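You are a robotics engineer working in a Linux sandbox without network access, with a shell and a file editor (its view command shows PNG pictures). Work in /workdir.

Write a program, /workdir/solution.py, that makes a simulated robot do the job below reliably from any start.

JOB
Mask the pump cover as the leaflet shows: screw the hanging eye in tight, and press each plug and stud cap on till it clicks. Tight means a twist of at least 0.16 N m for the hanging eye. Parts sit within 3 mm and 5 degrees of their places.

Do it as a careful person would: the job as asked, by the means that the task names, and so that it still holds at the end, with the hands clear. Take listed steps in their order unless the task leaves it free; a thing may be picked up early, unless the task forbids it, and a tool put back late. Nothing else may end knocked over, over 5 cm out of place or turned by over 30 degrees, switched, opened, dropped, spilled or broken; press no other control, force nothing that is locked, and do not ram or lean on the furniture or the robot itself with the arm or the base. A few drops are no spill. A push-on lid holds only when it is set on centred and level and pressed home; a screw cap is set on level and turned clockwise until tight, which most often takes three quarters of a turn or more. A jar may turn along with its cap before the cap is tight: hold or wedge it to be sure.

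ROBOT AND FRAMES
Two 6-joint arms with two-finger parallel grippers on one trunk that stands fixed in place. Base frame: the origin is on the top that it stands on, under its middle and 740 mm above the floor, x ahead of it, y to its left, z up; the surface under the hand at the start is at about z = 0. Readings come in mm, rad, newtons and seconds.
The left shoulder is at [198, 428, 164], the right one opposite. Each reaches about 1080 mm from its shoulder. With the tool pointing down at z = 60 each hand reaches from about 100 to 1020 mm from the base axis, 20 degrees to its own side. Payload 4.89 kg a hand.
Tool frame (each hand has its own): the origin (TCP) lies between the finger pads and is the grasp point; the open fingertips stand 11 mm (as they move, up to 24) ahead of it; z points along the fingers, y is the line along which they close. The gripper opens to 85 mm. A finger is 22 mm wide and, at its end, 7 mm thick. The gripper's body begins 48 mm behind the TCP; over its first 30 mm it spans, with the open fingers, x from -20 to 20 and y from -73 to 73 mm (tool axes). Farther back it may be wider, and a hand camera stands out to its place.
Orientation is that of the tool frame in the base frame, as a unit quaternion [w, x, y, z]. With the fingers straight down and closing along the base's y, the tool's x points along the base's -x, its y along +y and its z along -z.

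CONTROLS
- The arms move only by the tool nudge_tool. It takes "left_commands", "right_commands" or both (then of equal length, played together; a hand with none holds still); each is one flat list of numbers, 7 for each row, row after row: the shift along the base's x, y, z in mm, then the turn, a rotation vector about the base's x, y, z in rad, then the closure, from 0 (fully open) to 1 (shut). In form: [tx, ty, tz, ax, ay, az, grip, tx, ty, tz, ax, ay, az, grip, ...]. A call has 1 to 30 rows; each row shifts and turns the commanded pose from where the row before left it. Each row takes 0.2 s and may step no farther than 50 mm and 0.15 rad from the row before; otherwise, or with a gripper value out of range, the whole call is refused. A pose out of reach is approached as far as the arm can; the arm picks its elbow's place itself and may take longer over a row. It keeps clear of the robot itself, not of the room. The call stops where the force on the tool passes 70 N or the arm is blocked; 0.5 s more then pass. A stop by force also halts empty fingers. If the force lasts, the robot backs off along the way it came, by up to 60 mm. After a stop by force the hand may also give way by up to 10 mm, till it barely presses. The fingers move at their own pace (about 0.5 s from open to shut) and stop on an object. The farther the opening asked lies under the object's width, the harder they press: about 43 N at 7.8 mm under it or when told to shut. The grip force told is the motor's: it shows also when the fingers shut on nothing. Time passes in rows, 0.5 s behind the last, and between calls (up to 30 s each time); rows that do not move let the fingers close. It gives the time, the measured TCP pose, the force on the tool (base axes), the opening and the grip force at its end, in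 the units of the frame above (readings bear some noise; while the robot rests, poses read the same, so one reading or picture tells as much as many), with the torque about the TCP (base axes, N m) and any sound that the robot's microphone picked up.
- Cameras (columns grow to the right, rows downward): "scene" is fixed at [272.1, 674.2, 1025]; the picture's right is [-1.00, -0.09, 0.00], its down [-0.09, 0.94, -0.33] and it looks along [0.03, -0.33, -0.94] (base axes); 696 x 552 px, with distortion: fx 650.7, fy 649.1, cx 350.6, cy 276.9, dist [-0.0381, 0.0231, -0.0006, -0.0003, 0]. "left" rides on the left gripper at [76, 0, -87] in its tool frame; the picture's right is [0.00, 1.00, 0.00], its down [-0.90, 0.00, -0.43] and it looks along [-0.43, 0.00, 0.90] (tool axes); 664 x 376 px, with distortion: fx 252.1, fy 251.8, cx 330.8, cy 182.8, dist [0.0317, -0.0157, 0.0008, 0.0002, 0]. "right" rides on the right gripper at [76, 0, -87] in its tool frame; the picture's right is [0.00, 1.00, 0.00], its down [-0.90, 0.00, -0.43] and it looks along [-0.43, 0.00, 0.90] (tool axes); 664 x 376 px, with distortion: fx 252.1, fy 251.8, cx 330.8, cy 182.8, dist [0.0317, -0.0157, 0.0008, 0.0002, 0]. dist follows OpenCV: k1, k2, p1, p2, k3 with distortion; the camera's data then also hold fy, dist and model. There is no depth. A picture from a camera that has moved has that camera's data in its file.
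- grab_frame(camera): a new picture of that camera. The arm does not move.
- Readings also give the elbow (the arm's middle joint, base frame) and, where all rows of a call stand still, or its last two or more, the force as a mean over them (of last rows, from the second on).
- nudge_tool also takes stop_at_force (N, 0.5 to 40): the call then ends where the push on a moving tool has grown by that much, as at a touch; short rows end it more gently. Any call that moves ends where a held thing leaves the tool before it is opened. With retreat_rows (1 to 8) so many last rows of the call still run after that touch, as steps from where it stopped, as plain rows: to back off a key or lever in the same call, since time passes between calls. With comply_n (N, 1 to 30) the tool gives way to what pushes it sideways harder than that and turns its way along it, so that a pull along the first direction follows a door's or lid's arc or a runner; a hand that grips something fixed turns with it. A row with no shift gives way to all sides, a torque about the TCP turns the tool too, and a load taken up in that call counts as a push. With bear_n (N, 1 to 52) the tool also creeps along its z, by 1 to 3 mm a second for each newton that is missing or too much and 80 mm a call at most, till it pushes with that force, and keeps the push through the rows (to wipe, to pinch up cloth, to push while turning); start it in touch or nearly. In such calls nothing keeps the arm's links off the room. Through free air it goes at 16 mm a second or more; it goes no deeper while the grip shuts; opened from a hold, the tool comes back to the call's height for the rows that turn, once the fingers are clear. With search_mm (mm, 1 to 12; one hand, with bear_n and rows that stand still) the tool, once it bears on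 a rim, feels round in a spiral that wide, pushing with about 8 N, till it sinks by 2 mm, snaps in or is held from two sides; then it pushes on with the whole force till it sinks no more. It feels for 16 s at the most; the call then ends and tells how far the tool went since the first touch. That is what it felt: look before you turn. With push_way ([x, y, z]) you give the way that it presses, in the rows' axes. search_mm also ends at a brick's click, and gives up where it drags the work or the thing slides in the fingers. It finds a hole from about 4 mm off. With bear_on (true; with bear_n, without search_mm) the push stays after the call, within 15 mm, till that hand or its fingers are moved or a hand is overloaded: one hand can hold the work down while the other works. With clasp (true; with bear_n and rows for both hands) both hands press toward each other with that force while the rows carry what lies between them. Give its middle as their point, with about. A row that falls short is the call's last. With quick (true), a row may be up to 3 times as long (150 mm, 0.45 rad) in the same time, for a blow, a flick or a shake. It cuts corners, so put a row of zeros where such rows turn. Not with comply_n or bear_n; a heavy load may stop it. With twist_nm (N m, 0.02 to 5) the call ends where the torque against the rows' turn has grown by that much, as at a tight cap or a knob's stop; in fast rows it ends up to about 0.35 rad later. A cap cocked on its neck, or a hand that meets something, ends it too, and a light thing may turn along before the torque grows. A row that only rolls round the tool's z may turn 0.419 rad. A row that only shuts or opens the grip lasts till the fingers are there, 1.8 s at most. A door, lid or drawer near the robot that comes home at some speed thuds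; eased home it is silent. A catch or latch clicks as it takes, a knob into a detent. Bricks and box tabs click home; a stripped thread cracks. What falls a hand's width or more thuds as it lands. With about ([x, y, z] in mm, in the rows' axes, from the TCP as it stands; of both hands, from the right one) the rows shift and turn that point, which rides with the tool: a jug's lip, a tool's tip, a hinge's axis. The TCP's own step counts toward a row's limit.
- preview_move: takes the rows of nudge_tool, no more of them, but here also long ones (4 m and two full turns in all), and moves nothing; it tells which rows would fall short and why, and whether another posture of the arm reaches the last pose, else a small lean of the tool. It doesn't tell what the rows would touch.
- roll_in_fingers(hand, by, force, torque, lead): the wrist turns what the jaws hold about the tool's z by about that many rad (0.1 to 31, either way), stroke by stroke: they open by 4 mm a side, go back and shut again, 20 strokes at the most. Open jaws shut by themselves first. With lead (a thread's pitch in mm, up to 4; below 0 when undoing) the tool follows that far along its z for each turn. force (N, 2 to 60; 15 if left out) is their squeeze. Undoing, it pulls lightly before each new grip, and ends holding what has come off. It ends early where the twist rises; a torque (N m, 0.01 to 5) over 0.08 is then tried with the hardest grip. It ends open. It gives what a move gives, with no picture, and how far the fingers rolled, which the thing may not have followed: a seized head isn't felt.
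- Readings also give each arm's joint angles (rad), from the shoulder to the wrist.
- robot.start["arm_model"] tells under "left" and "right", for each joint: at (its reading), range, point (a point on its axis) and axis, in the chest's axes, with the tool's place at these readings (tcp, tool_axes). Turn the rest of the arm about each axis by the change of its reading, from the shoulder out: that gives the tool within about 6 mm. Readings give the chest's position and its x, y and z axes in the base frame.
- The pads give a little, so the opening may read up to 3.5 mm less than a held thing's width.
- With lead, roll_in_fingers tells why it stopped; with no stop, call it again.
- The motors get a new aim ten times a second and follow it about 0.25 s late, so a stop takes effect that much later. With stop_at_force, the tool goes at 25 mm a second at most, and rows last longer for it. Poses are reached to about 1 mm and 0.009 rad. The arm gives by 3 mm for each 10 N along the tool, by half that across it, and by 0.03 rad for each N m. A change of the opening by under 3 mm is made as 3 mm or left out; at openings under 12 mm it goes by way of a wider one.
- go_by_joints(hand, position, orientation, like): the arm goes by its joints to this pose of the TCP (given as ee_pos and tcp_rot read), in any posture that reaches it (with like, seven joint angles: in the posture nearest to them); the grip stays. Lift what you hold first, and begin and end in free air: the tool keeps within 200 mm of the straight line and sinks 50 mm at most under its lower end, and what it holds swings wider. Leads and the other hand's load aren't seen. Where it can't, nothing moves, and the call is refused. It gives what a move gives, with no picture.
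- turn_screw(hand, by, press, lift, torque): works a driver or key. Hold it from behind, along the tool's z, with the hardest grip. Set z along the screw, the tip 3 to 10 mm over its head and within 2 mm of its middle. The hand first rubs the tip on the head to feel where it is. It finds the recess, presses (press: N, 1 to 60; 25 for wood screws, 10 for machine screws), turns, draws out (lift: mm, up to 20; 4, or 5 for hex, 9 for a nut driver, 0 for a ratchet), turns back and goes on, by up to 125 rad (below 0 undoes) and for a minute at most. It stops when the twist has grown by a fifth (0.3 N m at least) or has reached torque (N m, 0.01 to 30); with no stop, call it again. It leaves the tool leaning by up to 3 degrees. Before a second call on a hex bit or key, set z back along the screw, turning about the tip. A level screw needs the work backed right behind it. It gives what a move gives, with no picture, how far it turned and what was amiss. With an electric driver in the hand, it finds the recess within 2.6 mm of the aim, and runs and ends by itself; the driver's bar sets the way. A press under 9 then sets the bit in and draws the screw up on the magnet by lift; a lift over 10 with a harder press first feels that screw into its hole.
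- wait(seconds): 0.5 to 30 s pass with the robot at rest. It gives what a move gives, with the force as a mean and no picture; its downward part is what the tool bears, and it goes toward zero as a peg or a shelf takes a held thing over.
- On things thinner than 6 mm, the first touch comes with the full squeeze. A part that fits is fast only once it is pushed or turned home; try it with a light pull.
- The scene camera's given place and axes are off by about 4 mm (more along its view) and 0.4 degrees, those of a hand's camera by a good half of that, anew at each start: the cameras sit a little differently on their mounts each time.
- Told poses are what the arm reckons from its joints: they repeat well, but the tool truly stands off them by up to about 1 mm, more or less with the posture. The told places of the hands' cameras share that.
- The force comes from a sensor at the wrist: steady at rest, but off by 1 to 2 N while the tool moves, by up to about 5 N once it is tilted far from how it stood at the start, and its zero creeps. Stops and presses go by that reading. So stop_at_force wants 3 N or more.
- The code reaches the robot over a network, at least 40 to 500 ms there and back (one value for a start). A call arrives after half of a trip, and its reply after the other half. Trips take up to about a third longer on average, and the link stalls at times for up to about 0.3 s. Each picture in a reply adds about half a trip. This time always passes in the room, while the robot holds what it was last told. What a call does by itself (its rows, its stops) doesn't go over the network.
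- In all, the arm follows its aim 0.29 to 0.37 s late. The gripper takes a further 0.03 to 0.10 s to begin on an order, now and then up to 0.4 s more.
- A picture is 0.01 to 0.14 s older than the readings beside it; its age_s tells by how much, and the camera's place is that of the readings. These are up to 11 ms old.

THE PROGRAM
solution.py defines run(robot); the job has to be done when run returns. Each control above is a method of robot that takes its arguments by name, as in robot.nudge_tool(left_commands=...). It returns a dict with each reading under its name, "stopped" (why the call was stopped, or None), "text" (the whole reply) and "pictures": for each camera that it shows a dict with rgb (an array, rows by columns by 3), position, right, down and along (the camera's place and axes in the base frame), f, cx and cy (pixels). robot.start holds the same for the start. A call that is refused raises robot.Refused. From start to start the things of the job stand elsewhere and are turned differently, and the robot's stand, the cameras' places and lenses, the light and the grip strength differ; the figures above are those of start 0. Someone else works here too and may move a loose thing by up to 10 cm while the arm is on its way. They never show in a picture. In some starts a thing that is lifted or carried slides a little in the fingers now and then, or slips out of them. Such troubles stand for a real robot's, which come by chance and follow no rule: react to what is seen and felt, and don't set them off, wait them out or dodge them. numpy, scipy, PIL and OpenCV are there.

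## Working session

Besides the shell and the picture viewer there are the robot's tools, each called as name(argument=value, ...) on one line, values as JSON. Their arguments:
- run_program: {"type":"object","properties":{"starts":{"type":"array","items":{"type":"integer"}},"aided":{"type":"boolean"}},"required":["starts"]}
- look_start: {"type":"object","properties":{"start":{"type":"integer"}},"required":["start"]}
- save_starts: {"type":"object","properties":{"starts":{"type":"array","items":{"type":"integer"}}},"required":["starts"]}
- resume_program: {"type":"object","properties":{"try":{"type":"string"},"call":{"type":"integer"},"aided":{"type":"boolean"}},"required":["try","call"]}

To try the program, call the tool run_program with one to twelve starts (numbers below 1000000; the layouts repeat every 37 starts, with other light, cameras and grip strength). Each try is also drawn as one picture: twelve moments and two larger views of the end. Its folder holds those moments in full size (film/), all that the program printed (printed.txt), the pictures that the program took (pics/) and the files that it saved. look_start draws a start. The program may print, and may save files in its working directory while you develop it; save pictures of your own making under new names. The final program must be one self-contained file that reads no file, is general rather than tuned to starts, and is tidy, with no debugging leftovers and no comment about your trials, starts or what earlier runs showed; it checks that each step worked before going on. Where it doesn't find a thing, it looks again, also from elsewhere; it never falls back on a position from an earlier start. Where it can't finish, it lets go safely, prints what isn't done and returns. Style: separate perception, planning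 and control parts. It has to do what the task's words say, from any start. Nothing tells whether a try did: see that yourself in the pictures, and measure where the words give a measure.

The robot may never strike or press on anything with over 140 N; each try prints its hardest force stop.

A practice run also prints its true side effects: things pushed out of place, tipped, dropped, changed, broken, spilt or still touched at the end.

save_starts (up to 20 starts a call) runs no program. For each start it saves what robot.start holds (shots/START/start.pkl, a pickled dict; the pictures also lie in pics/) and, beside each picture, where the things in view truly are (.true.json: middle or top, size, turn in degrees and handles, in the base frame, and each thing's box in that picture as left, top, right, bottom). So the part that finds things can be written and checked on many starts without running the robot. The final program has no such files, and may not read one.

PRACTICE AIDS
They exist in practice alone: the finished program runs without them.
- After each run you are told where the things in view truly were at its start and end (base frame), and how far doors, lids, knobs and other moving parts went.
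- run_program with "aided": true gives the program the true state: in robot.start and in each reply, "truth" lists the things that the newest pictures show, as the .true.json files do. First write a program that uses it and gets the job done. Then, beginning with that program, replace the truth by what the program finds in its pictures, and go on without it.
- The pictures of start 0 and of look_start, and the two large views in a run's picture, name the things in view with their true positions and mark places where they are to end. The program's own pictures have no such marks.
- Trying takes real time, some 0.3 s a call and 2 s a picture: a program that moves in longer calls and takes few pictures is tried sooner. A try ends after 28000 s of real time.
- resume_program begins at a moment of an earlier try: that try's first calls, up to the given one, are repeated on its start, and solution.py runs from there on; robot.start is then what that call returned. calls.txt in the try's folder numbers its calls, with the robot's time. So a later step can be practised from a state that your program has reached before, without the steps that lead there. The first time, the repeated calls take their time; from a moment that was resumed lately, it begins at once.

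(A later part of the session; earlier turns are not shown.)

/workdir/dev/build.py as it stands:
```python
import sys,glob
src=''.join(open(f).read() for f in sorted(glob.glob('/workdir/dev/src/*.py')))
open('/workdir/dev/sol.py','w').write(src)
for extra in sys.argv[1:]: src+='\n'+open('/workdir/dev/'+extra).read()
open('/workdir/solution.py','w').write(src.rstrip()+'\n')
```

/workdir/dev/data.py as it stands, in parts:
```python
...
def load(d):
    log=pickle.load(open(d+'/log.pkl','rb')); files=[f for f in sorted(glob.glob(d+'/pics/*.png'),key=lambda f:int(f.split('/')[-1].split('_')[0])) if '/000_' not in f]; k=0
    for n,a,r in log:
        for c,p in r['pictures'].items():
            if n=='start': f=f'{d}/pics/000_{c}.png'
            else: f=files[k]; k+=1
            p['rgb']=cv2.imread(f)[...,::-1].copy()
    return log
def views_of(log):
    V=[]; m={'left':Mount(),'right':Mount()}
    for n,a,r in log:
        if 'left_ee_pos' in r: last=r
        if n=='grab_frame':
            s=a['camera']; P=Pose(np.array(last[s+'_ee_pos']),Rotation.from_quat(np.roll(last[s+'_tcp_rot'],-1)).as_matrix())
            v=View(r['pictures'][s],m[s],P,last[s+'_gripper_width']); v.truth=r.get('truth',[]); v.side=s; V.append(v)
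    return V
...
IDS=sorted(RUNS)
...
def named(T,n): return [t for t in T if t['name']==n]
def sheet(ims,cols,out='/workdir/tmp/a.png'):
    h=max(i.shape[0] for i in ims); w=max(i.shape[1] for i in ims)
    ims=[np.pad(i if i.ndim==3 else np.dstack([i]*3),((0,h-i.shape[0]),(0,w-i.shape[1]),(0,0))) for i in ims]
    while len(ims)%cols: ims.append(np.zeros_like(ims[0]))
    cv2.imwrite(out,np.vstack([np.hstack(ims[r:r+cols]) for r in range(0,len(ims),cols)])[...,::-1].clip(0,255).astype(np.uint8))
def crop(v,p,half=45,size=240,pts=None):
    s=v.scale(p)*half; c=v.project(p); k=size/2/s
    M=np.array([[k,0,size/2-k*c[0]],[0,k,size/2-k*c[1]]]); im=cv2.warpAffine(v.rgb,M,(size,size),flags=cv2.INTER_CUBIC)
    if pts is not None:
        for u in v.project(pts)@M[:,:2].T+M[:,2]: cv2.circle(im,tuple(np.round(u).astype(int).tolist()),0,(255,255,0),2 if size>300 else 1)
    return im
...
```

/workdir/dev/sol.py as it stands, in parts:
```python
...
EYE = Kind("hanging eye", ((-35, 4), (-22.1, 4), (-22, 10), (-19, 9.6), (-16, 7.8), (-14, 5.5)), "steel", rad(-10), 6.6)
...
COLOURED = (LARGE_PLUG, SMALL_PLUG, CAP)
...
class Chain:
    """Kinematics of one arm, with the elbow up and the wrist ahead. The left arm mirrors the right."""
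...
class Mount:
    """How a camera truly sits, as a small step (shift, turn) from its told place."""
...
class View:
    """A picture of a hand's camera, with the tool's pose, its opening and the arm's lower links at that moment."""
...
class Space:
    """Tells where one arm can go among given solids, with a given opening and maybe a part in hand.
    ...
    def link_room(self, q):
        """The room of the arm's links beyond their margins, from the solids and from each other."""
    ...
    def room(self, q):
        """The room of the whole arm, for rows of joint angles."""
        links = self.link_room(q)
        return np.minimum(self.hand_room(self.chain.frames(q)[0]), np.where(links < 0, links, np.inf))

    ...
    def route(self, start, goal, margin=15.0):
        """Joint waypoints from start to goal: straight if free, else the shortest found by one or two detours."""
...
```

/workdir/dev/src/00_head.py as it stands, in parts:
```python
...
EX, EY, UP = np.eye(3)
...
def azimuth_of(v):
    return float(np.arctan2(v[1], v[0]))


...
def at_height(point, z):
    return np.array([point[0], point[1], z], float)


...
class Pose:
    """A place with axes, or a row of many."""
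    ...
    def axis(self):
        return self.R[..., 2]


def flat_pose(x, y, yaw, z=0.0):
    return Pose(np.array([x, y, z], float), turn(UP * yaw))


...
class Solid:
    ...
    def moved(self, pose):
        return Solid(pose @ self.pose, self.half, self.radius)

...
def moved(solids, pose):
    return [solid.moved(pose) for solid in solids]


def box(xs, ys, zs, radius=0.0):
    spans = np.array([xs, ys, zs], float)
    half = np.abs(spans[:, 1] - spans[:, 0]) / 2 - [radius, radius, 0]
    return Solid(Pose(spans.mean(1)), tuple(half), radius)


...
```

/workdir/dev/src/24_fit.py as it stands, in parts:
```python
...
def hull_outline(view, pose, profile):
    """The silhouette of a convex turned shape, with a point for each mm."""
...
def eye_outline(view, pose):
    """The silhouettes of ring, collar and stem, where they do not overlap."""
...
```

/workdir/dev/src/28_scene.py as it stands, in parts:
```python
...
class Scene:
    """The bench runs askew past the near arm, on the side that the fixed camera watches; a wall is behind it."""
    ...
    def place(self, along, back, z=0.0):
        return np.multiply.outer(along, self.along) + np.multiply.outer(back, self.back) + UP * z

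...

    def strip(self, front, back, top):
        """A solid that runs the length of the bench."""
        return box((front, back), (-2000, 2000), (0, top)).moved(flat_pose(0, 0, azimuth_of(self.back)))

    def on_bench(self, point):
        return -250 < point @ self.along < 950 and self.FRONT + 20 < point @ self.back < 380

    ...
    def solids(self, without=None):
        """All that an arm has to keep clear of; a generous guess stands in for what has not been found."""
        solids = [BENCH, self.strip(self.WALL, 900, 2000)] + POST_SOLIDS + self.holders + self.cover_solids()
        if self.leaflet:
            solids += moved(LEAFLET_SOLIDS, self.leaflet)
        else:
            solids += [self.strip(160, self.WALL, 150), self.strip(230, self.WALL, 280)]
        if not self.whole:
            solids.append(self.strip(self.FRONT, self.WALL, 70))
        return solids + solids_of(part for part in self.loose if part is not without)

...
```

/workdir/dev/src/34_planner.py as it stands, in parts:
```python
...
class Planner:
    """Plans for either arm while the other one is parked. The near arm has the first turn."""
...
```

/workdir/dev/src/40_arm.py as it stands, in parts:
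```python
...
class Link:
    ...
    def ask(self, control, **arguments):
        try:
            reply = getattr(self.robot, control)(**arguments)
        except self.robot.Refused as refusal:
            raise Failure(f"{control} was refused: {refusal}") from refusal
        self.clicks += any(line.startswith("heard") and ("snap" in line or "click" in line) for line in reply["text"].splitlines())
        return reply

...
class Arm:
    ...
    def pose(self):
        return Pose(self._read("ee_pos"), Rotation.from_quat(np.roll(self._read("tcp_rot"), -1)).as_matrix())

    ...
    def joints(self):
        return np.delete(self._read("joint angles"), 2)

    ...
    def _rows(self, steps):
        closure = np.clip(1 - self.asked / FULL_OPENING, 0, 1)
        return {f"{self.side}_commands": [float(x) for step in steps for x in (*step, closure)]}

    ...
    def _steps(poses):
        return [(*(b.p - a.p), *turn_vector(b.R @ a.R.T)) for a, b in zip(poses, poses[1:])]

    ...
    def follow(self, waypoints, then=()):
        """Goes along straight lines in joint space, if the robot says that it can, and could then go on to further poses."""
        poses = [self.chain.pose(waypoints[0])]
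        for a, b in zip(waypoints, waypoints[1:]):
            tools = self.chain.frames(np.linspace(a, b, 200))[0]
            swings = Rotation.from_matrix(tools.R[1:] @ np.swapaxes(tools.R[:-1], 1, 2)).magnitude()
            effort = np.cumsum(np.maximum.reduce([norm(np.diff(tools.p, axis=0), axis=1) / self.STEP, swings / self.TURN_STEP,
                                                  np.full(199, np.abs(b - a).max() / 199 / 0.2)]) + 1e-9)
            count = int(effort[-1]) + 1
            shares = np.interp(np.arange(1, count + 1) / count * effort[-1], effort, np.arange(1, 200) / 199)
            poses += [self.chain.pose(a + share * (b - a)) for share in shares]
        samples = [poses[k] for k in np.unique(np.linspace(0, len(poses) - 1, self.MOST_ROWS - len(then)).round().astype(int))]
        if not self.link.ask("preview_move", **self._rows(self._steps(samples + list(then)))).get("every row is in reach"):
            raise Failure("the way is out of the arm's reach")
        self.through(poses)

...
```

run_program(starts=[25], aided=true)

```text
start 25: the program ran to its end; ended at 4 s after 3 calls; force stops 0; side effects: none; picture: runs/020_start25/film.png
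truly, at the start (base frame, mm): pump cover middle [343.0, 174.0, 25.0], turned 48.0 degrees; large plug middle [242.0, 452.0, 17.0], turned -106.0 degrees; small plug middle [390.0, 369.0, 7.0], turned 2.0 degrees; small plug middle [285.0, 302.0, 7.0], turned 113.0 degrees; stud cap middle [207.0, 8.0, 7.0], turned -80.0 degrees; stud cap middle [255.0, 54.0, 7.0], turned 28.0 degrees; stud cap middle [245.0, 347.0, 7.0], turned -131.0 degrees; hanging eye middle [574.0, 424.0, 8.0], turned 81.0 degrees; leaflet middle [467.0, 11.0, 133.0], turned -137.0 degrees; plug block middle [514.0, 340.0, 11.0], turned -143.0 degrees
truly, at the end (base frame, mm): pump cover middle [343.0, 174.0, 25.0], turned 48.0 degrees; large plug middle [242.0, 452.0, 17.0], turned -106.0 degrees; small plug middle [390.0, 369.0, 7.0], turned 2.0 degrees; small plug middle [285.0, 302.0, 7.0], turned 113.0 degrees; stud cap middle [207.0, 8.0, 7.0], turned -80.0 degrees; stud cap middle [255.0, 54.0, 7.0], turned 28.0 degrees; stud cap middle [245.0, 347.0, 7.0], turned -131.0 degrees; hanging eye middle [574.0, 424.0, 8.0], turned 81.0 degrees; leaflet middle [467.0, 11.0, 133.0], turned -137.0 degrees; plug block middle [514.0, 340.0, 11.0], turned -143.0 degrees
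Giving up: no free way for the arm.
Not done: 1 x hanging eye.
Not done: 1 x large plug.
Not done: 2 x small plug.
Not done: 4 x stud cap.
wall 4 cpu 0 calls 4 failures ['travel no free way for the arm']
```

```bash
cd /workdir; export OMP_NUM_THREADS=1; cat > tmp/p22.py <<'E'
import sys; sys.path.insert(0,'/workdir/dev')
from data import *
log=load('runs/020_start25'); st=log[0][2]; S=Scene(st); N,F=Chain('left',st),Chain('right',st); r=log[-1][2]
qn,qf=(np.delete(r[s+'_joint angles'],2) for s in ('left','right'))
so=S.solids()+N.solids(qn); sp=Space(F,so,85)
q=np.linspace(qf,Planner.PARKING[1],8); print(sp.room(q),sp.link_room(q))
for k,s in enumerate(so): print(k,Space(F,[s],85).link_room(q))
E
python3 tmp/p22.py
```

```text
[-186.41 -186.41 -186.41 -186.41 -186.41 -186.41 -186.41 -186.41] [-186.41 -186.41 -186.41 -186.41 -186.41 -186.41 -186.41 -186.41]
0 [25. 25. 25. 25. 25. 25. 25. 25.]
1 [-30.49   4.93  25.    25.    25.    25.    25.    25.  ]
2 [25. 25. 25. 25. 25. 25. 25. 25.]
3 [25. 25. 25. 25. 25. 25. 25. 25.]
4 [25. 25. 25. 25. 25. 25. 25. 25.]
5 [-62.8 -62.8 -62.8 -62.8 -62.8 -62.8 -62.8 -62.8]
6 [-186.41 -186.41 -186.41 -186.41 -186.41 -186.41 -186.41 -186.41]
7 [17.2 17.2 17.2 17.2 17.2 17.2 17.2 17.2]
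8 [25. 25. 25. 25. 25. 25. 25. 25.]
9 [25. 25. 25. 25. 25. 25. 25. 25.]
10 [25. 25. 25. 25. 25. 25. 25. 25.]
11 [25. 25. 25. 25. 25. 25. 25. 25.]
12 [25. 25. 25. 25. 25. 25. 25. 25.]
13 [25. 25. 25. 25. 25. 25. 25. 25.]
14 [25. 25. 25. 25. 25. 25. 25. 25.]
15 [25. 25. 25. 25. 25. 25. 25. 25.]
16 [25. 25. 25. 25. 25. 25. 25. 25.]
17 [25. 25. 25. 25. 25. 25. 25. 25.]
18 [25. 25. 25. 25. 25. 25. 25. 25.]
19 [25. 25. 25. 25. 25. 25. 25. 25.]
```

```bash
cd /workdir; export OMP_NUM_THREADS=1
cat > tmp/ed.py <<'E'
def sub(f,a,b,n=1):
    p='/workdir/dev/src/'+f; s=open(p).read(); assert a in s,(f,a); open(p,'w').write(s.replace(a,b,n))
def between(f,a,b,new):
    p='/workdir/dev/src/'+f; s=open(p).read(); i=s.index(a); j=s.index(b,i) if b else len(s); open(p,'w').write(s[:i]+new+s[j:])
E
python3 - <<'E'
import sys; sys.path.insert(0,'/workdir/tmp')
from ed import *
between('28_scene.py','    def strip(','    def on_bench','''    def strip(self, front, back, top, start=-2000.0):
        """A solid that runs along the bench."""
        ends = self.place(np.array([start, 2000]), 0.0) @ np.cross(UP, self.back)
        return box((front, back), ends, (0, top)).moved(flat_pose(0, 0, azimuth_of(self.back)))

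''')
sub('28_scene.py','[self.strip(160, self.WALL, 150), self.strip(230, self.WALL, 280)]','[self.strip(160, self.WALL, 150, 30), self.strip(230, self.WALL, 280, 30)]')
E
python3 dev/build.py x_record.py; python3 tmp/p22.py | head -1
cat > tmp/p23.py <<'E'
import sys; sys.path.insert(0,'/workdir/dev')
from data import *
for i in IDS:
    st=pickle.load(open(f'/workdir/shots/{i}/start.pkl','rb')); S=Scene(st); N,F=Chain(S.near_side,st),Chain(S.far_side,st)
    qn,qf=(np.delete(st[s+'_joint angles'],2) for s in (S.near_side,S.far_side)); P=F.pose(qf); qf=F.joints(Pose(at_height(P.p,400),P.R))
    try: print(i,len(Space(F,S.solids()+N.solids(qn),85).route(qf,Planner.PARKING[1])),end='; ')
    except Failure: print(i,'FAIL',end='; ')
E
python3 tmp/p23.py
```

```text
[-30.49  40.    40.    40.    40.    40.    40.    40.  ] [-30.49   4.93  17.2   17.2   17.2   17.2   17.2   17.2 ]
0 2; 1 2; 2 2; 3 2; 4 2; 5 2; 6 2; 7 2; 8 2; 9 2; 10 2; 11 2; 12 2; 13 2; 14 2; 15 2; 16 2; 17 2; 18 2; 19 2; 20 2; 21 2; 22 2; 23 2; 24 2; 25 2; 26 2; 27 2; 28 2; 29 2; 30 2; 32 2; 33 2; 34 2; 35 2; 36 2; 
```

run_program(starts=[25], aided=true)

```text
start 25: the program ran to its end; ended at 4 s after 4 calls; force stops 0; side effects: none; picture: runs/021_start25/film.png
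truly, at the start (base frame, mm): pump cover middle [343.0, 174.0, 25.0], turned 48.0 degrees; large plug middle [242.0, 452.0, 17.0], turned -106.0 degrees; small plug middle [390.0, 369.0, 7.0], turned 2.0 degrees; small plug middle [285.0, 302.0, 7.0], turned 113.0 degrees; stud cap middle [207.0, 8.0, 7.0], turned -80.0 degrees; stud cap middle [255.0, 54.0, 7.0], turned 28.0 degrees; stud cap middle [245.0, 347.0, 7.0], turned -131.0 degrees; hanging eye middle [574.0, 424.0, 8.0], turned 81.0 degrees; leaflet middle [467.0, 11.0, 133.0], turned -137.0 degrees; plug block middle [514.0, 340.0, 11.0], turned -143.0 degrees
truly, at the end (base frame, mm): pump cover middle [343.0, 174.0, 25.0], turned 48.0 degrees; large plug middle [242.0, 452.0, 17.0], turned -106.0 degrees; small plug middle [390.0, 369.0, 7.0], turned 2.0 degrees; small plug middle [285.0, 302.0, 7.0], turned 113.0 degrees; stud cap middle [207.0, 8.0, 7.0], turned -80.0 degrees; stud cap middle [255.0, 54.0, 7.0], turned 28.0 degrees; stud cap middle [245.0, 347.0, 7.0], turned -131.0 degrees; hanging eye middle [574.0, 424.0, 8.0], turned 81.0 degrees; leaflet middle [467.0, 11.0, 133.0], turned -137.0 degrees; plug block middle [514.0, 340.0, 11.0], turned -143.0 degrees
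Giving up: the way is out of the arm's reach.
Not done: 1 x hanging eye.
Not done: 1 x large plug.
Not done: 2 x small plug.
Not done: 4 x stud cap.
wall 4 cpu 0 calls 5 failures ["travel the way is out of the arm's reach"]
```

```bash
cd /workdir; python3 - <<'E'
import pickle
log=pickle.load(open('runs/021_start25/log.pkl','rb'))
for n,a,r in log[2:4]: print(n,{k:v for k,v in r.items() if k not in('truth',)} if n=='preview_move' else '', len(a.get('right_commands',[]))/7)
E
head -5 runs/013*/printed.txt | cut -c1-400
```

```text
preview_move {'stopped': None, 'text': 'every row is in reach', 'every row is in reach': '', 'pictures': {}} 13.0
wait  0.0
[ 0.724 -0.555  1.456  0.906  1.571  0.723] [ 109.6 -197.7  527.3]
self 13 8 every row is in reach ['stopped', 'text', 'every row is in reach', 'pictures']
self -2 8 left hand would fall short: row 7, 8 (row 7: the arm would meet the robot's body; short by 6.0 mm and 0.087 rad; no clear posture reaches the last pose from here; it does with the tool turned by [0.244, 0.017, -0.105] rad about th 
self -13 17 left hand would fall short: row 15, 16, 17 (row 15: the arm would meet the robot's body; short by 23.0 mm and 0.105 rad; no clear posture reaches the last pose from here; it does with the tool turned by [0.262, -0.017, 0.0] rad ab 
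self 17 8 every row is in reach 
```

```bash
cd /workdir; python3 - <<'E'
import sys; sys.path.insert(0,'/workdir/tmp')
from ed import *
sub('40_arm.py','''if not self.link.ask("preview_move", **self._rows(self._steps(samples + list(then)))).get("every row is in reach"):''','''if "every row is in reach" not in self.link.ask("preview_move", **self._rows(self._steps(samples + list(then))))["text"]:''')
E
python3 dev/build.py x_record.py
```

```text
(no output)
```

run_program(starts=[25], aided=true)

```text
start 25: the program ran to its end; ended at 1028 s after 719 calls; force stops 0; side effects: none; picture: runs/022_start25/film.png
truly, at the start (base frame, mm): pump cover middle [343.0, 174.0, 25.0], turned 48.0 degrees; large plug middle [242.0, 452.0, 17.0], turned -106.0 degrees; small plug middle [390.0, 369.0, 7.0], turned 2.0 degrees; small plug middle [285.0, 302.0, 7.0], turned 113.0 degrees; stud cap middle [207.0, 8.0, 7.0], turned -80.0 degrees; stud cap middle [255.0, 54.0, 7.0], turned 28.0 degrees; stud cap middle [245.0, 347.0, 7.0], turned -131.0 degrees; hanging eye middle [574.0, 424.0, 8.0], turned 81.0 degrees; leaflet middle [467.0, 11.0, 133.0], turned -137.0 degrees; plug block middle [514.0, 340.0, 11.0], turned -143.0 degrees
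truly, at the end (base frame, mm): pump cover middle [343.0, 174.0, 25.0], turned 48.0 degrees; large plug middle [351.0, 166.0, 53.0], turned -56.0 degrees; small plug middle [366.0, 219.0, 39.0], turned -164.0 degrees; small plug middle [338.0, 211.0, 19.0], turned 84.0 degrees; stud cap middle [103.0, -55.0, 7.0], turned -94.0 degrees; stud cap middle [207.0, 8.0, 7.0], turned -80.0 degrees; stud cap middle [255.0, 54.0, 7.0], turned 28.0 degrees; stud cap middle [245.0, 347.0, 7.0], turned -131.0 degrees; hanging eye middle [304.0, 209.0, 45.0], turned -23.0 degrees; leaflet middle [467.0, 11.0, 133.0], turned -137.0 degrees; plug block middle [514.0, 340.0, 11.0], turned -143.0 degrees; peg board middle [124.0, 67.0, 11.0], turned -135.0 degrees
Giving up: no way to take the small plug.
Not done: 2 x small plug.
Not done: 4 x stud cap.
wall 1590 cpu 128 calls 720 failures ['stand_in_seat the hanging eye does not go into its seat', 'stand_in_seat the hanging eye does not go into its seat', 'travel the part slipped out of the fingers', 'stand_in_seat the small plug does not go into its seat', 'stand_in_seat the small plug has shifted in the fingers', 'travel the part slipped out of the fingers', 'stand_in_seat the small plug has shifted in the fingers', 'fit_next the small plug does not stand in its seat', 'stand_in_seat the small plug has shifted in the fingers', 'fit_next the small plug does not stand in its seat', 'transfer no way to take the small plug', 'transfer no way to take the small plug', 'transfer no way to take the small plug']
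```

```bash
cd /workdir; cut -c1-220 runs/022_start25/trace.txt; ls runs/022_start25/pics | wc -l
```

```text
[36] calibrate [342.5 174.2  -0. ] yaw47.81 s0.89 n3043 mount[-3.4  1.  -5.9] 
[36] review <steel [581.8 422.5   6.3] az-5 el-17 s0.45 l0.49> <red [241.5 452.3  16. ] az0 el90 s0.77 l0.55> <blue [284.6 301.7   7.4] az3 el8 s0.82 l0.61> <blue [389.3 368.3   7.4] az-109 el8 s0.86 l0.60> <green [103.1
[36] transfer left direct steel[581.8 422.5   6.3] tilt-45 slant62 w36/48 m14.0 
[45] review  
[45] inspect <steel [581.9 422.1   6.6] az-8 el-10 s0.39 l0.56> 
[45] transfer left direct steel[581.9 422.1   6.6] tilt45 slant55 w36/48 m15.2 
[57] pick w36.0 
[58] seen_in_hand foot[-2.4  0.   3.7] rot[-0.8 -6.3  1.1] s0.49 
[58] seating [313.8 226.1  66.7] m5.4 lean-49 seat0 
[64] seen_in_hand foot[-2.4  1.7  1.5] rot[-1.7 -4.5  1.5] s0.56 
[64] seen_cover [0.2 0.1 0.4] 
[66] seen_in_hand foot[ 0.9 -0.7 -0.2] rot[ 0.7  0.4 -0.5] s0.57 
[66] seen_cover [-0.   0.   0.2] 
[121] lead_in False off[1.1 2.9 8.1] F[ 0.6 -0.1 -0.8] 
[121] !! stand_in_seat the hanging eye does not go into its seat
[123] laying [447.  452.8  23.5] m15.0 lean55 (4s)
[132] lay <steel [441.8 441.5   8.6] az60 el-10 s0.57 l1.00> 
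[132] transfer left direct steel[441.8 441.5   8.6] tilt50 slant50 w36/48 m15.6 
[141] review  
[141] inspect <steel [440.8 442.    6.6] az61 el-10 s0.38 l0.57> 
[141] transfer left direct steel[440.8 442.    6.6] tilt45 slant55 w36/48 m15.2 
[153] pick w35.5 
[154] seen_in_hand foot[ 2.1 -1.1  0. ] rot[ 0.8  4.4 -2.2] s0.38 
[154] seating [318.4 225.4  64.2] m5.4 lean-59 seat0 
[159] seen_in_hand foot[-4.6  2.2  3.2] rot[ -2.2 -10.    3. ] s0.59 
[159] seen_cover [-0.1 -0.   0.2] 
[161] seen_in_hand foot[-1.3 -0.3  1.2] rot[ 0.4 -3.6  0.3] s0.62 
[161] seen_cover [-0.2 -0.1  0.4] 
[216] lead_in False off[1.9 3.  8.5] F[ 0.9  0.1 -0.3] 
[216] !! stand_in_seat the hanging eye does not go into its seat
[218] laying [447.3 451.8  23.8] m15.2 lean54 (4s)
[220] !! travel the part slipped out of the fingers
[223] transfer left relay steel[406.1 332.1   6.6] tilt0 slant100 w36/48 m10.3 
[232] review  
[241] review  
[241] inspect <steel [321.4 347.2   6.2] az-7 el-18 s0.34 l0.57> 
[241] transfer left direct steel[321.4 347.2   6.2] tilt50 slant58 w36/48 m12.6 
[253] pick w36.0 
[254] seen_in_hand foot[-3.6 -1.8  5.6] rot[ 1.1 -8.2 -1.7] s0.49 
[254] seating [318.9 225.1  65.6] m5.4 lean-50 seat0 
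[260] seen_in_hand foot[-1.5 -1.6  0.8] rot[ 2.2 -4.4 -2.8] s0.51 
[260] seen_cover [-0.1  0.1  0.3] 
[262] seen_in_hand foot[-0.1  0.3  0.5] rot[-0.8 -2.1 -0. ] s0.61 
[262] seen_cover [-0.   0.   0.2] 
[281] lead_in True off[-1.8 -1.9 -0.1] F[ 1.8 -2.7  1.4] 
[292] standing_part <steel [304.2 209.1  57.9] az81 el89 s0.68 l1.00> d[ 0.2 -0.  -0.1] 
[292] sweep left end75 stroke180 m16.4 
[363] tighten True 0.230 
[365] screw -23.972817259679672 
[365] transfer left direct red[241.5 452.3  16. ] tilt24 slant24 w38/50 m16.5 
[374] review  
[374] inspect <red [241.9 451.4  15.9] az0 el90 s0.89 l0.57> 
[374] transfer left direct red[241.9 451.4  15.9] tilt24 slant24 w38/50 m16.5 
[383] pick w36.0 
[384] seen_in_hand foot[-1.5 -0.1  0.6] rot[-0.1 -1.9 -0.1] s0.83 
[384] seating [353.7 168.9  85.1] m5.4 lean26 seat1 
[390] seen_in_hand foot[-1.4  0.   1.3] rot[-0.1 -1.2 -0.3] s0.83 
[390] seen_cover [-0.  -0.2 -0.2] 
[392] seen_in_hand foot[-0.3  0.8 -0.7] rot[-0.9 -0.9 -0.3] s0.95 
[392] seen_cover [ 0.1 -0.  -0.2] 
[396] lead_in True off[ 0.   0.5 -0.4] F[ 0.7 -0.4  0.1] 
[404] standing_part <red [352.4 166.2  51.9] az178 el86 s0.89 l1.00> d[ 1.   0.1 -2.1] 
[404] pressing left [351.4 166.1  94.5] m1.0 lean0 
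[415] press True 
[415] transfer left direct blue[284.8 301.5   7.4] tilt32 slant50 w19/31 m16.0 
[424] review  
[424] inspect <blue [284.7 301.4   7.4] az3 el8 s0.89 l0.64> 
[424] transfer left direct blue[284.7 301.4   7.4] tilt32 slant50 w19/31 m16.0 
[431] pick w18.0 
[432] seen_in_hand foot[-4.4  0.3  7.3] rot[-0.5 -8.9  0.5] s0.83 
[432] seating [292.4 104.4  71.6] m5.4 lean-41 seat2 
[436] seen_in_hand foot[-0.8  0.4  0.3] rot[ 0.1 -1.6  0.2] s0.73 
[436] seen_cover [-0.   0.2 -0. ] 
[438] seen_in_hand foot[0.  0.  0.4] rot[ 1.2 -1.  -0.6] s0.71 
[438] seen_cover [-0.  0. -0.] 
[491] lead_in False off[-0.9 -3.   9.3] F[-0.2  0.6  0. ] 
[491] !! stand_in_seat the small plug does not go into its seat
[493] laying [437.1 514.5  29.8] m16.0 lean43 (5s)
[502] lay <blue [424.  494.9   8. ] az60 el8 s0.71 l1.00> 
[502] transfer left direct blue[424.  494.9   8. ] tilt-32 slant50 w19/31 m16.1 
[511] review  
[511] inspect <blue [425.2 495.7   7.4] az59 el8 s0.79 l0.63> 
[511] transfer left direct blue[425.2 495.7   7.4] tilt-32 slant50 w19/31 m16.0 
[523] pick w18.0 
[524] seen_in_hand foot[-0.  -0.4  0.8] rot[0.1 1.7 0.1] s0.92 
[524] seating [399.4 237.5  67.9] m5.4 lean49 seat3 
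[529] seen_in_hand foot[-2.2  0.3  8.5] rot[-0.5  3.5 -0.5] s0.90 
[529] seen_cover [0.2 0.  0. ] 
[529] !! stand_in_seat the small plug has shifted in the fingers
[531] laying [438.4 518.2  30.6] m16.0 lean-37 (5s)
[533] !! travel the part slipped out of the fingers
[536] transfer left direct blue[439.  513.9   7.4] tilt-32 slant50 w19/31 m16.0 
[545] review  
[545] inspect <blue [455.1 495.2   7.4] az-94 el8 s0.82 l0.63> 
[545] transfer left direct blue[455.1 495.2   7.4] tilt-32 slant50 w19/31 m16.0 
[555] pick w18.0 
[556] seen_in_hand foot[-1.2  0.1 -0.1] rot[-0.5  1.  -0.6] s0.86 
[556] seating [398.7 236.8  68. ] m5.4 lean49 seat3 
[560] seen_in_hand foot[-2.1  0.3  8.6] rot[-0.4  3.7 -0.5] s0.90 
[560] seen_cover [0.1 0.1 0.1] 
[560] !! stand_in_seat the small plug has shifted in the fingers
[562] laying [447.7 480.7  29.5] m16.0 lean-37 (5s)
[571] lay <blue [424.9 494.5   8. ] az-30 el8 s0.90 l1.00> 
[571] transfer left direct blue[424.9 494.5   8. ] tilt-32 slant50 w19/31 m16.1 
[580] review  
[580] inspect <blue [432.1 489.8   7.4] az-32 el8 s0.84 l0.63> 
[580] transfer left direct blue[432.1 489.8   7.4] tilt-32 slant50 w19/31 m16.0 
[590] pick w17.7 
[591] seen_in_hand foot[-1.   0.4  0.1] rot[-0.4  1.6 -0.3] s0.84 
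[591] seating [399.  236.4  68.1] m5.4 lean49 seat3 
[597] seen_in_hand foot[-1.4 -0.1 -0.2] rot[-0.4 -3.3 -0.3] s0.77 
[597] seen_cover [0.1 0.1 0.1] 
[599] seen_in_hand foot[ 0.5 -0.   6.2] rot[-0.   7.3  0.1] s0.95 
[599] seen_cover [ 0.2 -0.   0.1] 
[603] lead_in True off[ 0.3 -0.5  0.7] F[ 0.5 -0.6  2.9] 
[611] standing_part None 
[611] !! fit_next the small plug does not stand in its seat
[614] transfer left relay blue[391.4 377.   13.1] tilt0 slant122 w19/31 m10.7 
[623] review  
[623] inspect <blue [389.4 368.4   7.4] az-109 el8 s0.86 l0.63> 
[623] transfer left direct blue[389.4 368.4   7.4] tilt-32 slant50 w19/31 m16.0 
[634] pick w18.0 
[635] seen_in_hand foot[-0.8 -0.3  0.5] rot[0.1 2.3 0.1] s0.83 
[635] seating [398.8 236.5  68.4] m5.4 lean48 seat3 
[639] seen_in_hand foot[-2.5  0.4  8.1] rot[-0.4  2.  -0.4] s0.89 
[639] seen_cover [0.  0.1 0.1] 
[639] !! stand_in_seat the small plug has shifted in the fingers
[641] laying [420.4 500.7  29.9] m16.0 lean-36 (6s)
[650] lay <blue [406.2 477.3   7.8] az60 el7 s0.89 l1.00> 
[650] transfer left direct blue[406.2 477.3   7.8] tilt-32 slant51 w19/31 m16.0 
[659] review  
[659] inspect <blue [411.6 484.6   7.4] az56 el8 s0.86 l0.64> 
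[659] transfer left direct blue[411.6 484.6   7.4] tilt-32 slant50 w19/31 m16.0 
[671] pick w18.0 
[672] seen_in_hand foot[-0.2  0.2  0.5] rot[-0.6  1.6 -0.6] s0.95 
[672] seating [399.2 237.3  67.8] m5.4 lean49 seat3 
[678] seen_in_hand foot[-0.5  0.1  5.9] rot[-0.4  3.3 -0.2] s0.81 
[678] seen_cover [0.1 0.  0. ] 
[680] seen_in_hand foot[-0.1  0.2  1.8] rot[0.3 2.  0.2] s0.89 
[680] seen_cover [0.1 0.1 0. ] 
[684] lead_in True off[ 0.9 -0.5  0.7] F[0.9 0.  1.1] 
[692] standing_part None 
[692] !! fit_next the small plug does not stand in its seat
[695] transfer left relay blue[389.3 224.3  18.9] tilt0 slant82 w36/48 m8.5 (9s)
[704] review  
[713] review  
[713] inspect <blue [359.3 212.7  20.5] az28 el71 s0.28 l0.55> 
[713] !! transfer no way to take the small plug
[715] !! transfer no way to take the small plug
[717] !! transfer no way to take the small plug
198
```

```bash
cd /workdir; export OMP_NUM_THREADS=1; cat > dev/ana.py <<'E'
from data import *
KINDS={k.name:k for k in (EYE,)+COLOURED}
class Run:
    def __init__(s,d):
        s.d=d=glob.glob(f'/workdir/runs/{d}*')[0]; s.log=pickle.load(open(d+'/log.pkl','rb')); s.obj=pickle.load(open(d+'/obj.pkl','rb'))
        fs=[f for f in sorted(glob.glob(d+'/pics/*.png'),key=lambda f:int(f.split('/')[-1].split('_')[0])) if '/000_' not in f]
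        s.files=dict(zip([i for i,(n,a,r) in enumerate(s.log) if n=='grab_frame'],fs)); s.start=s.log[0][2]
    def reading(s,i):
        while 'left_ee_pos' not in s.log[i][2]: i-=1
        return s.log[i][2]
    def tool(s,i,side):
        r=s.reading(i); return Pose(np.array(r[side+'_ee_pos']),Rotation.from_quat(np.roll(r[side+'_tcp_rot'],-1)).as_matrix())
    def view(s,i):
        n,a,r=s.log[i]; side=a['camera']; p=dict(r['pictures'][side]); p['rgb']=cv2.imread(s.files[i])[...,::-1].copy(); m=Mount()
        c=[(j,x) for n,j,x in s.obj if n=='calibrate' and s.log[j][1].get('camera')==side]
        if c: m.step=([x for j,x in c if j<=i] or [c[0][1]])[-1][1]
        rd=s.reading(i); v=View(p,m,s.tool(i,side),rd[side+'_gripper_width'],Chain(side,s.start).solids(np.delete(rd[side+'_joint angles'],2))[:4]); v.truth=r.get('truth',[]); v.side=side; v.i=i
        return v
    def views(s,a,b): return [s.view(i) for i in s.files if a<=i<=b]
    def of(s,name): return [(i,x) for n,i,x in s.obj if n==name]
def outline(v,kind,P):
    return P((eye_outline(v,P) if kind is EYE else hull_outline(v,P,kind.profile))[0])
def label(im,t):
    im=im.copy(); cv2.putText(im,str(t),(3,14),0,.45,(255,255,0),1); return im
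E
cat > tmp/a1.py <<'E'
import sys; sys.path.insert(0,'/workdir/dev')
from ana import *
R=Run(sys.argv[1]); ims=[]; lo,hi=(int(sys.argv[2]),int(sys.argv[3])) if len(sys.argv)>2 else (0,9999)
for i,(k,a,b) in R.of('seen_in_hand'):
    if not lo<=i<=hi: continue
    v=R.view(i); kind=KINDS[k]; P=v.tool@Pose(*b); c=P.p-(8*P.axis if kind is EYE else 0)
    T=named(v.truth,k); t=min(T,key=lambda t:norm(c-t['centre'])) if T else None
    if t: print(i,k,'w',v.opening,'est',Pose(*b).p,'true-est(tool)',v.tool.R.T@(t['centre']-c),'tilt',t['tilt'],'est %.0f'%np.degrees(np.arccos(P.axis[2])))
    ims.append(label(crop(v,v.tool(UP*25),45,300,outline(v,kind,P)[::2]),i))
sheet(ims[:20],5)
E
python3 tmp/a1.py 022 0 610
```

```text
58 hanging eye w 36.0 est [-7.15 -0.79 19.79] true-est(tool) [ 0.3   1.08 -1.73] tilt 100 est 94
64 hanging eye w 36.0 est [-7.64 -0.47 19.35] true-est(tool) [ 1.23  0.33 -2.24] tilt 5 est 5
66 hanging eye w 36.0 est [-6.94 -0.64 19.33] true-est(tool) [ 1.1   0.4  -1.06] tilt 9 est 1
154 hanging eye w 35.5 est [-6.54  0.24 21.37] true-est(tool) [-1.07  0.02 -2.21] tilt 100 est 105
159 hanging eye w 35.5 est [-7.61  0.18 19.59] true-est(tool) [ 0.99 -0.21 -1.3 ] tilt 6 est 11
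161 hanging eye w 35.5 est [-7.4  -0.08 19.16] true-est(tool) [ 1.59 -0.39 -1.36] tilt 6 est 3
254 hanging eye w 36.0 est [-9.03 -0.54 20.99] true-est(tool) [ 1.07  0.59 -1.74] tilt 100 est 100
260 hanging eye w 35.5 est [-8.55  0.06 19.9 ] true-est(tool) [ 0.84 -0.12 -1.45] tilt 3 est 6
262 hanging eye w 35.5 est [-7.72  0.03 19.43] true-est(tool) [ 0.18  0.18 -1.04] tilt 3 est 2
384 large plug w 36.0 est [-8.87 -0.13 26.43] true-est(tool) [ 0.96  0.52 -1.35] tilt 1 est 1
390 large plug w 36.0 est [-9.98 -0.18 27.88] true-est(tool) [ 2.85  0.24 -2.57] tilt 2 est 1
392 large plug w 37.2 est [-10.09   0.3   27.3 ] true-est(tool) [ 2.28  0.28 -2.12] tilt 3 est 2
432 small plug w 18.0 est [ 1.75  0.08 32.08] true-est(tool) [ 2.96  0.2  -5.52] tilt 82 est 74
436 small plug w 18.0 est [ 1.27  0.49 32.11] true-est(tool) [ 3.08 -0.83 -5.71] tilt 8 est 1
438 small plug w 18.0 est [ 1.49  0.89 32.34] true-est(tool) [ 3.01 -1.12 -6.19] tilt 10 est 2
524 small plug w 18.0 est [-4.85 -0.41 27.05] true-est(tool) [1.21 0.58 0.01] tilt 82 est 81
529 small plug w 18.0 est [-7.65 -0.27 34.9 ] true-est(tool) [ 3.62 -0.14 -7.77] tilt 2 est 3
556 small plug w 18.0 est [-5.92 -0.09 26.26] true-est(tool) [ 0.61  0.2  -0.32] tilt 83 est 81
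560 small plug w 18.0 est [-8.73  0.03 34.16] true-est(tool) [ 3.66 -0.41 -8.15] tilt 2 est 4
591 small plug w 17.7 est [-5.77  0.29 26.34] true-est(tool) [ 1.22 -0.29 -0.63] tilt 82 est 81
597 small plug w 17.7 est [-6.57  0.04 26.83] true-est(tool) [ 1.82 -0.17 -1.2 ] tilt 1 est 3
599 small plug w 18.4 est [-7.4   0.03 31.6 ] true-est(tool) [ 2.09 -0.29 -6.35] tilt 2 est 7
```

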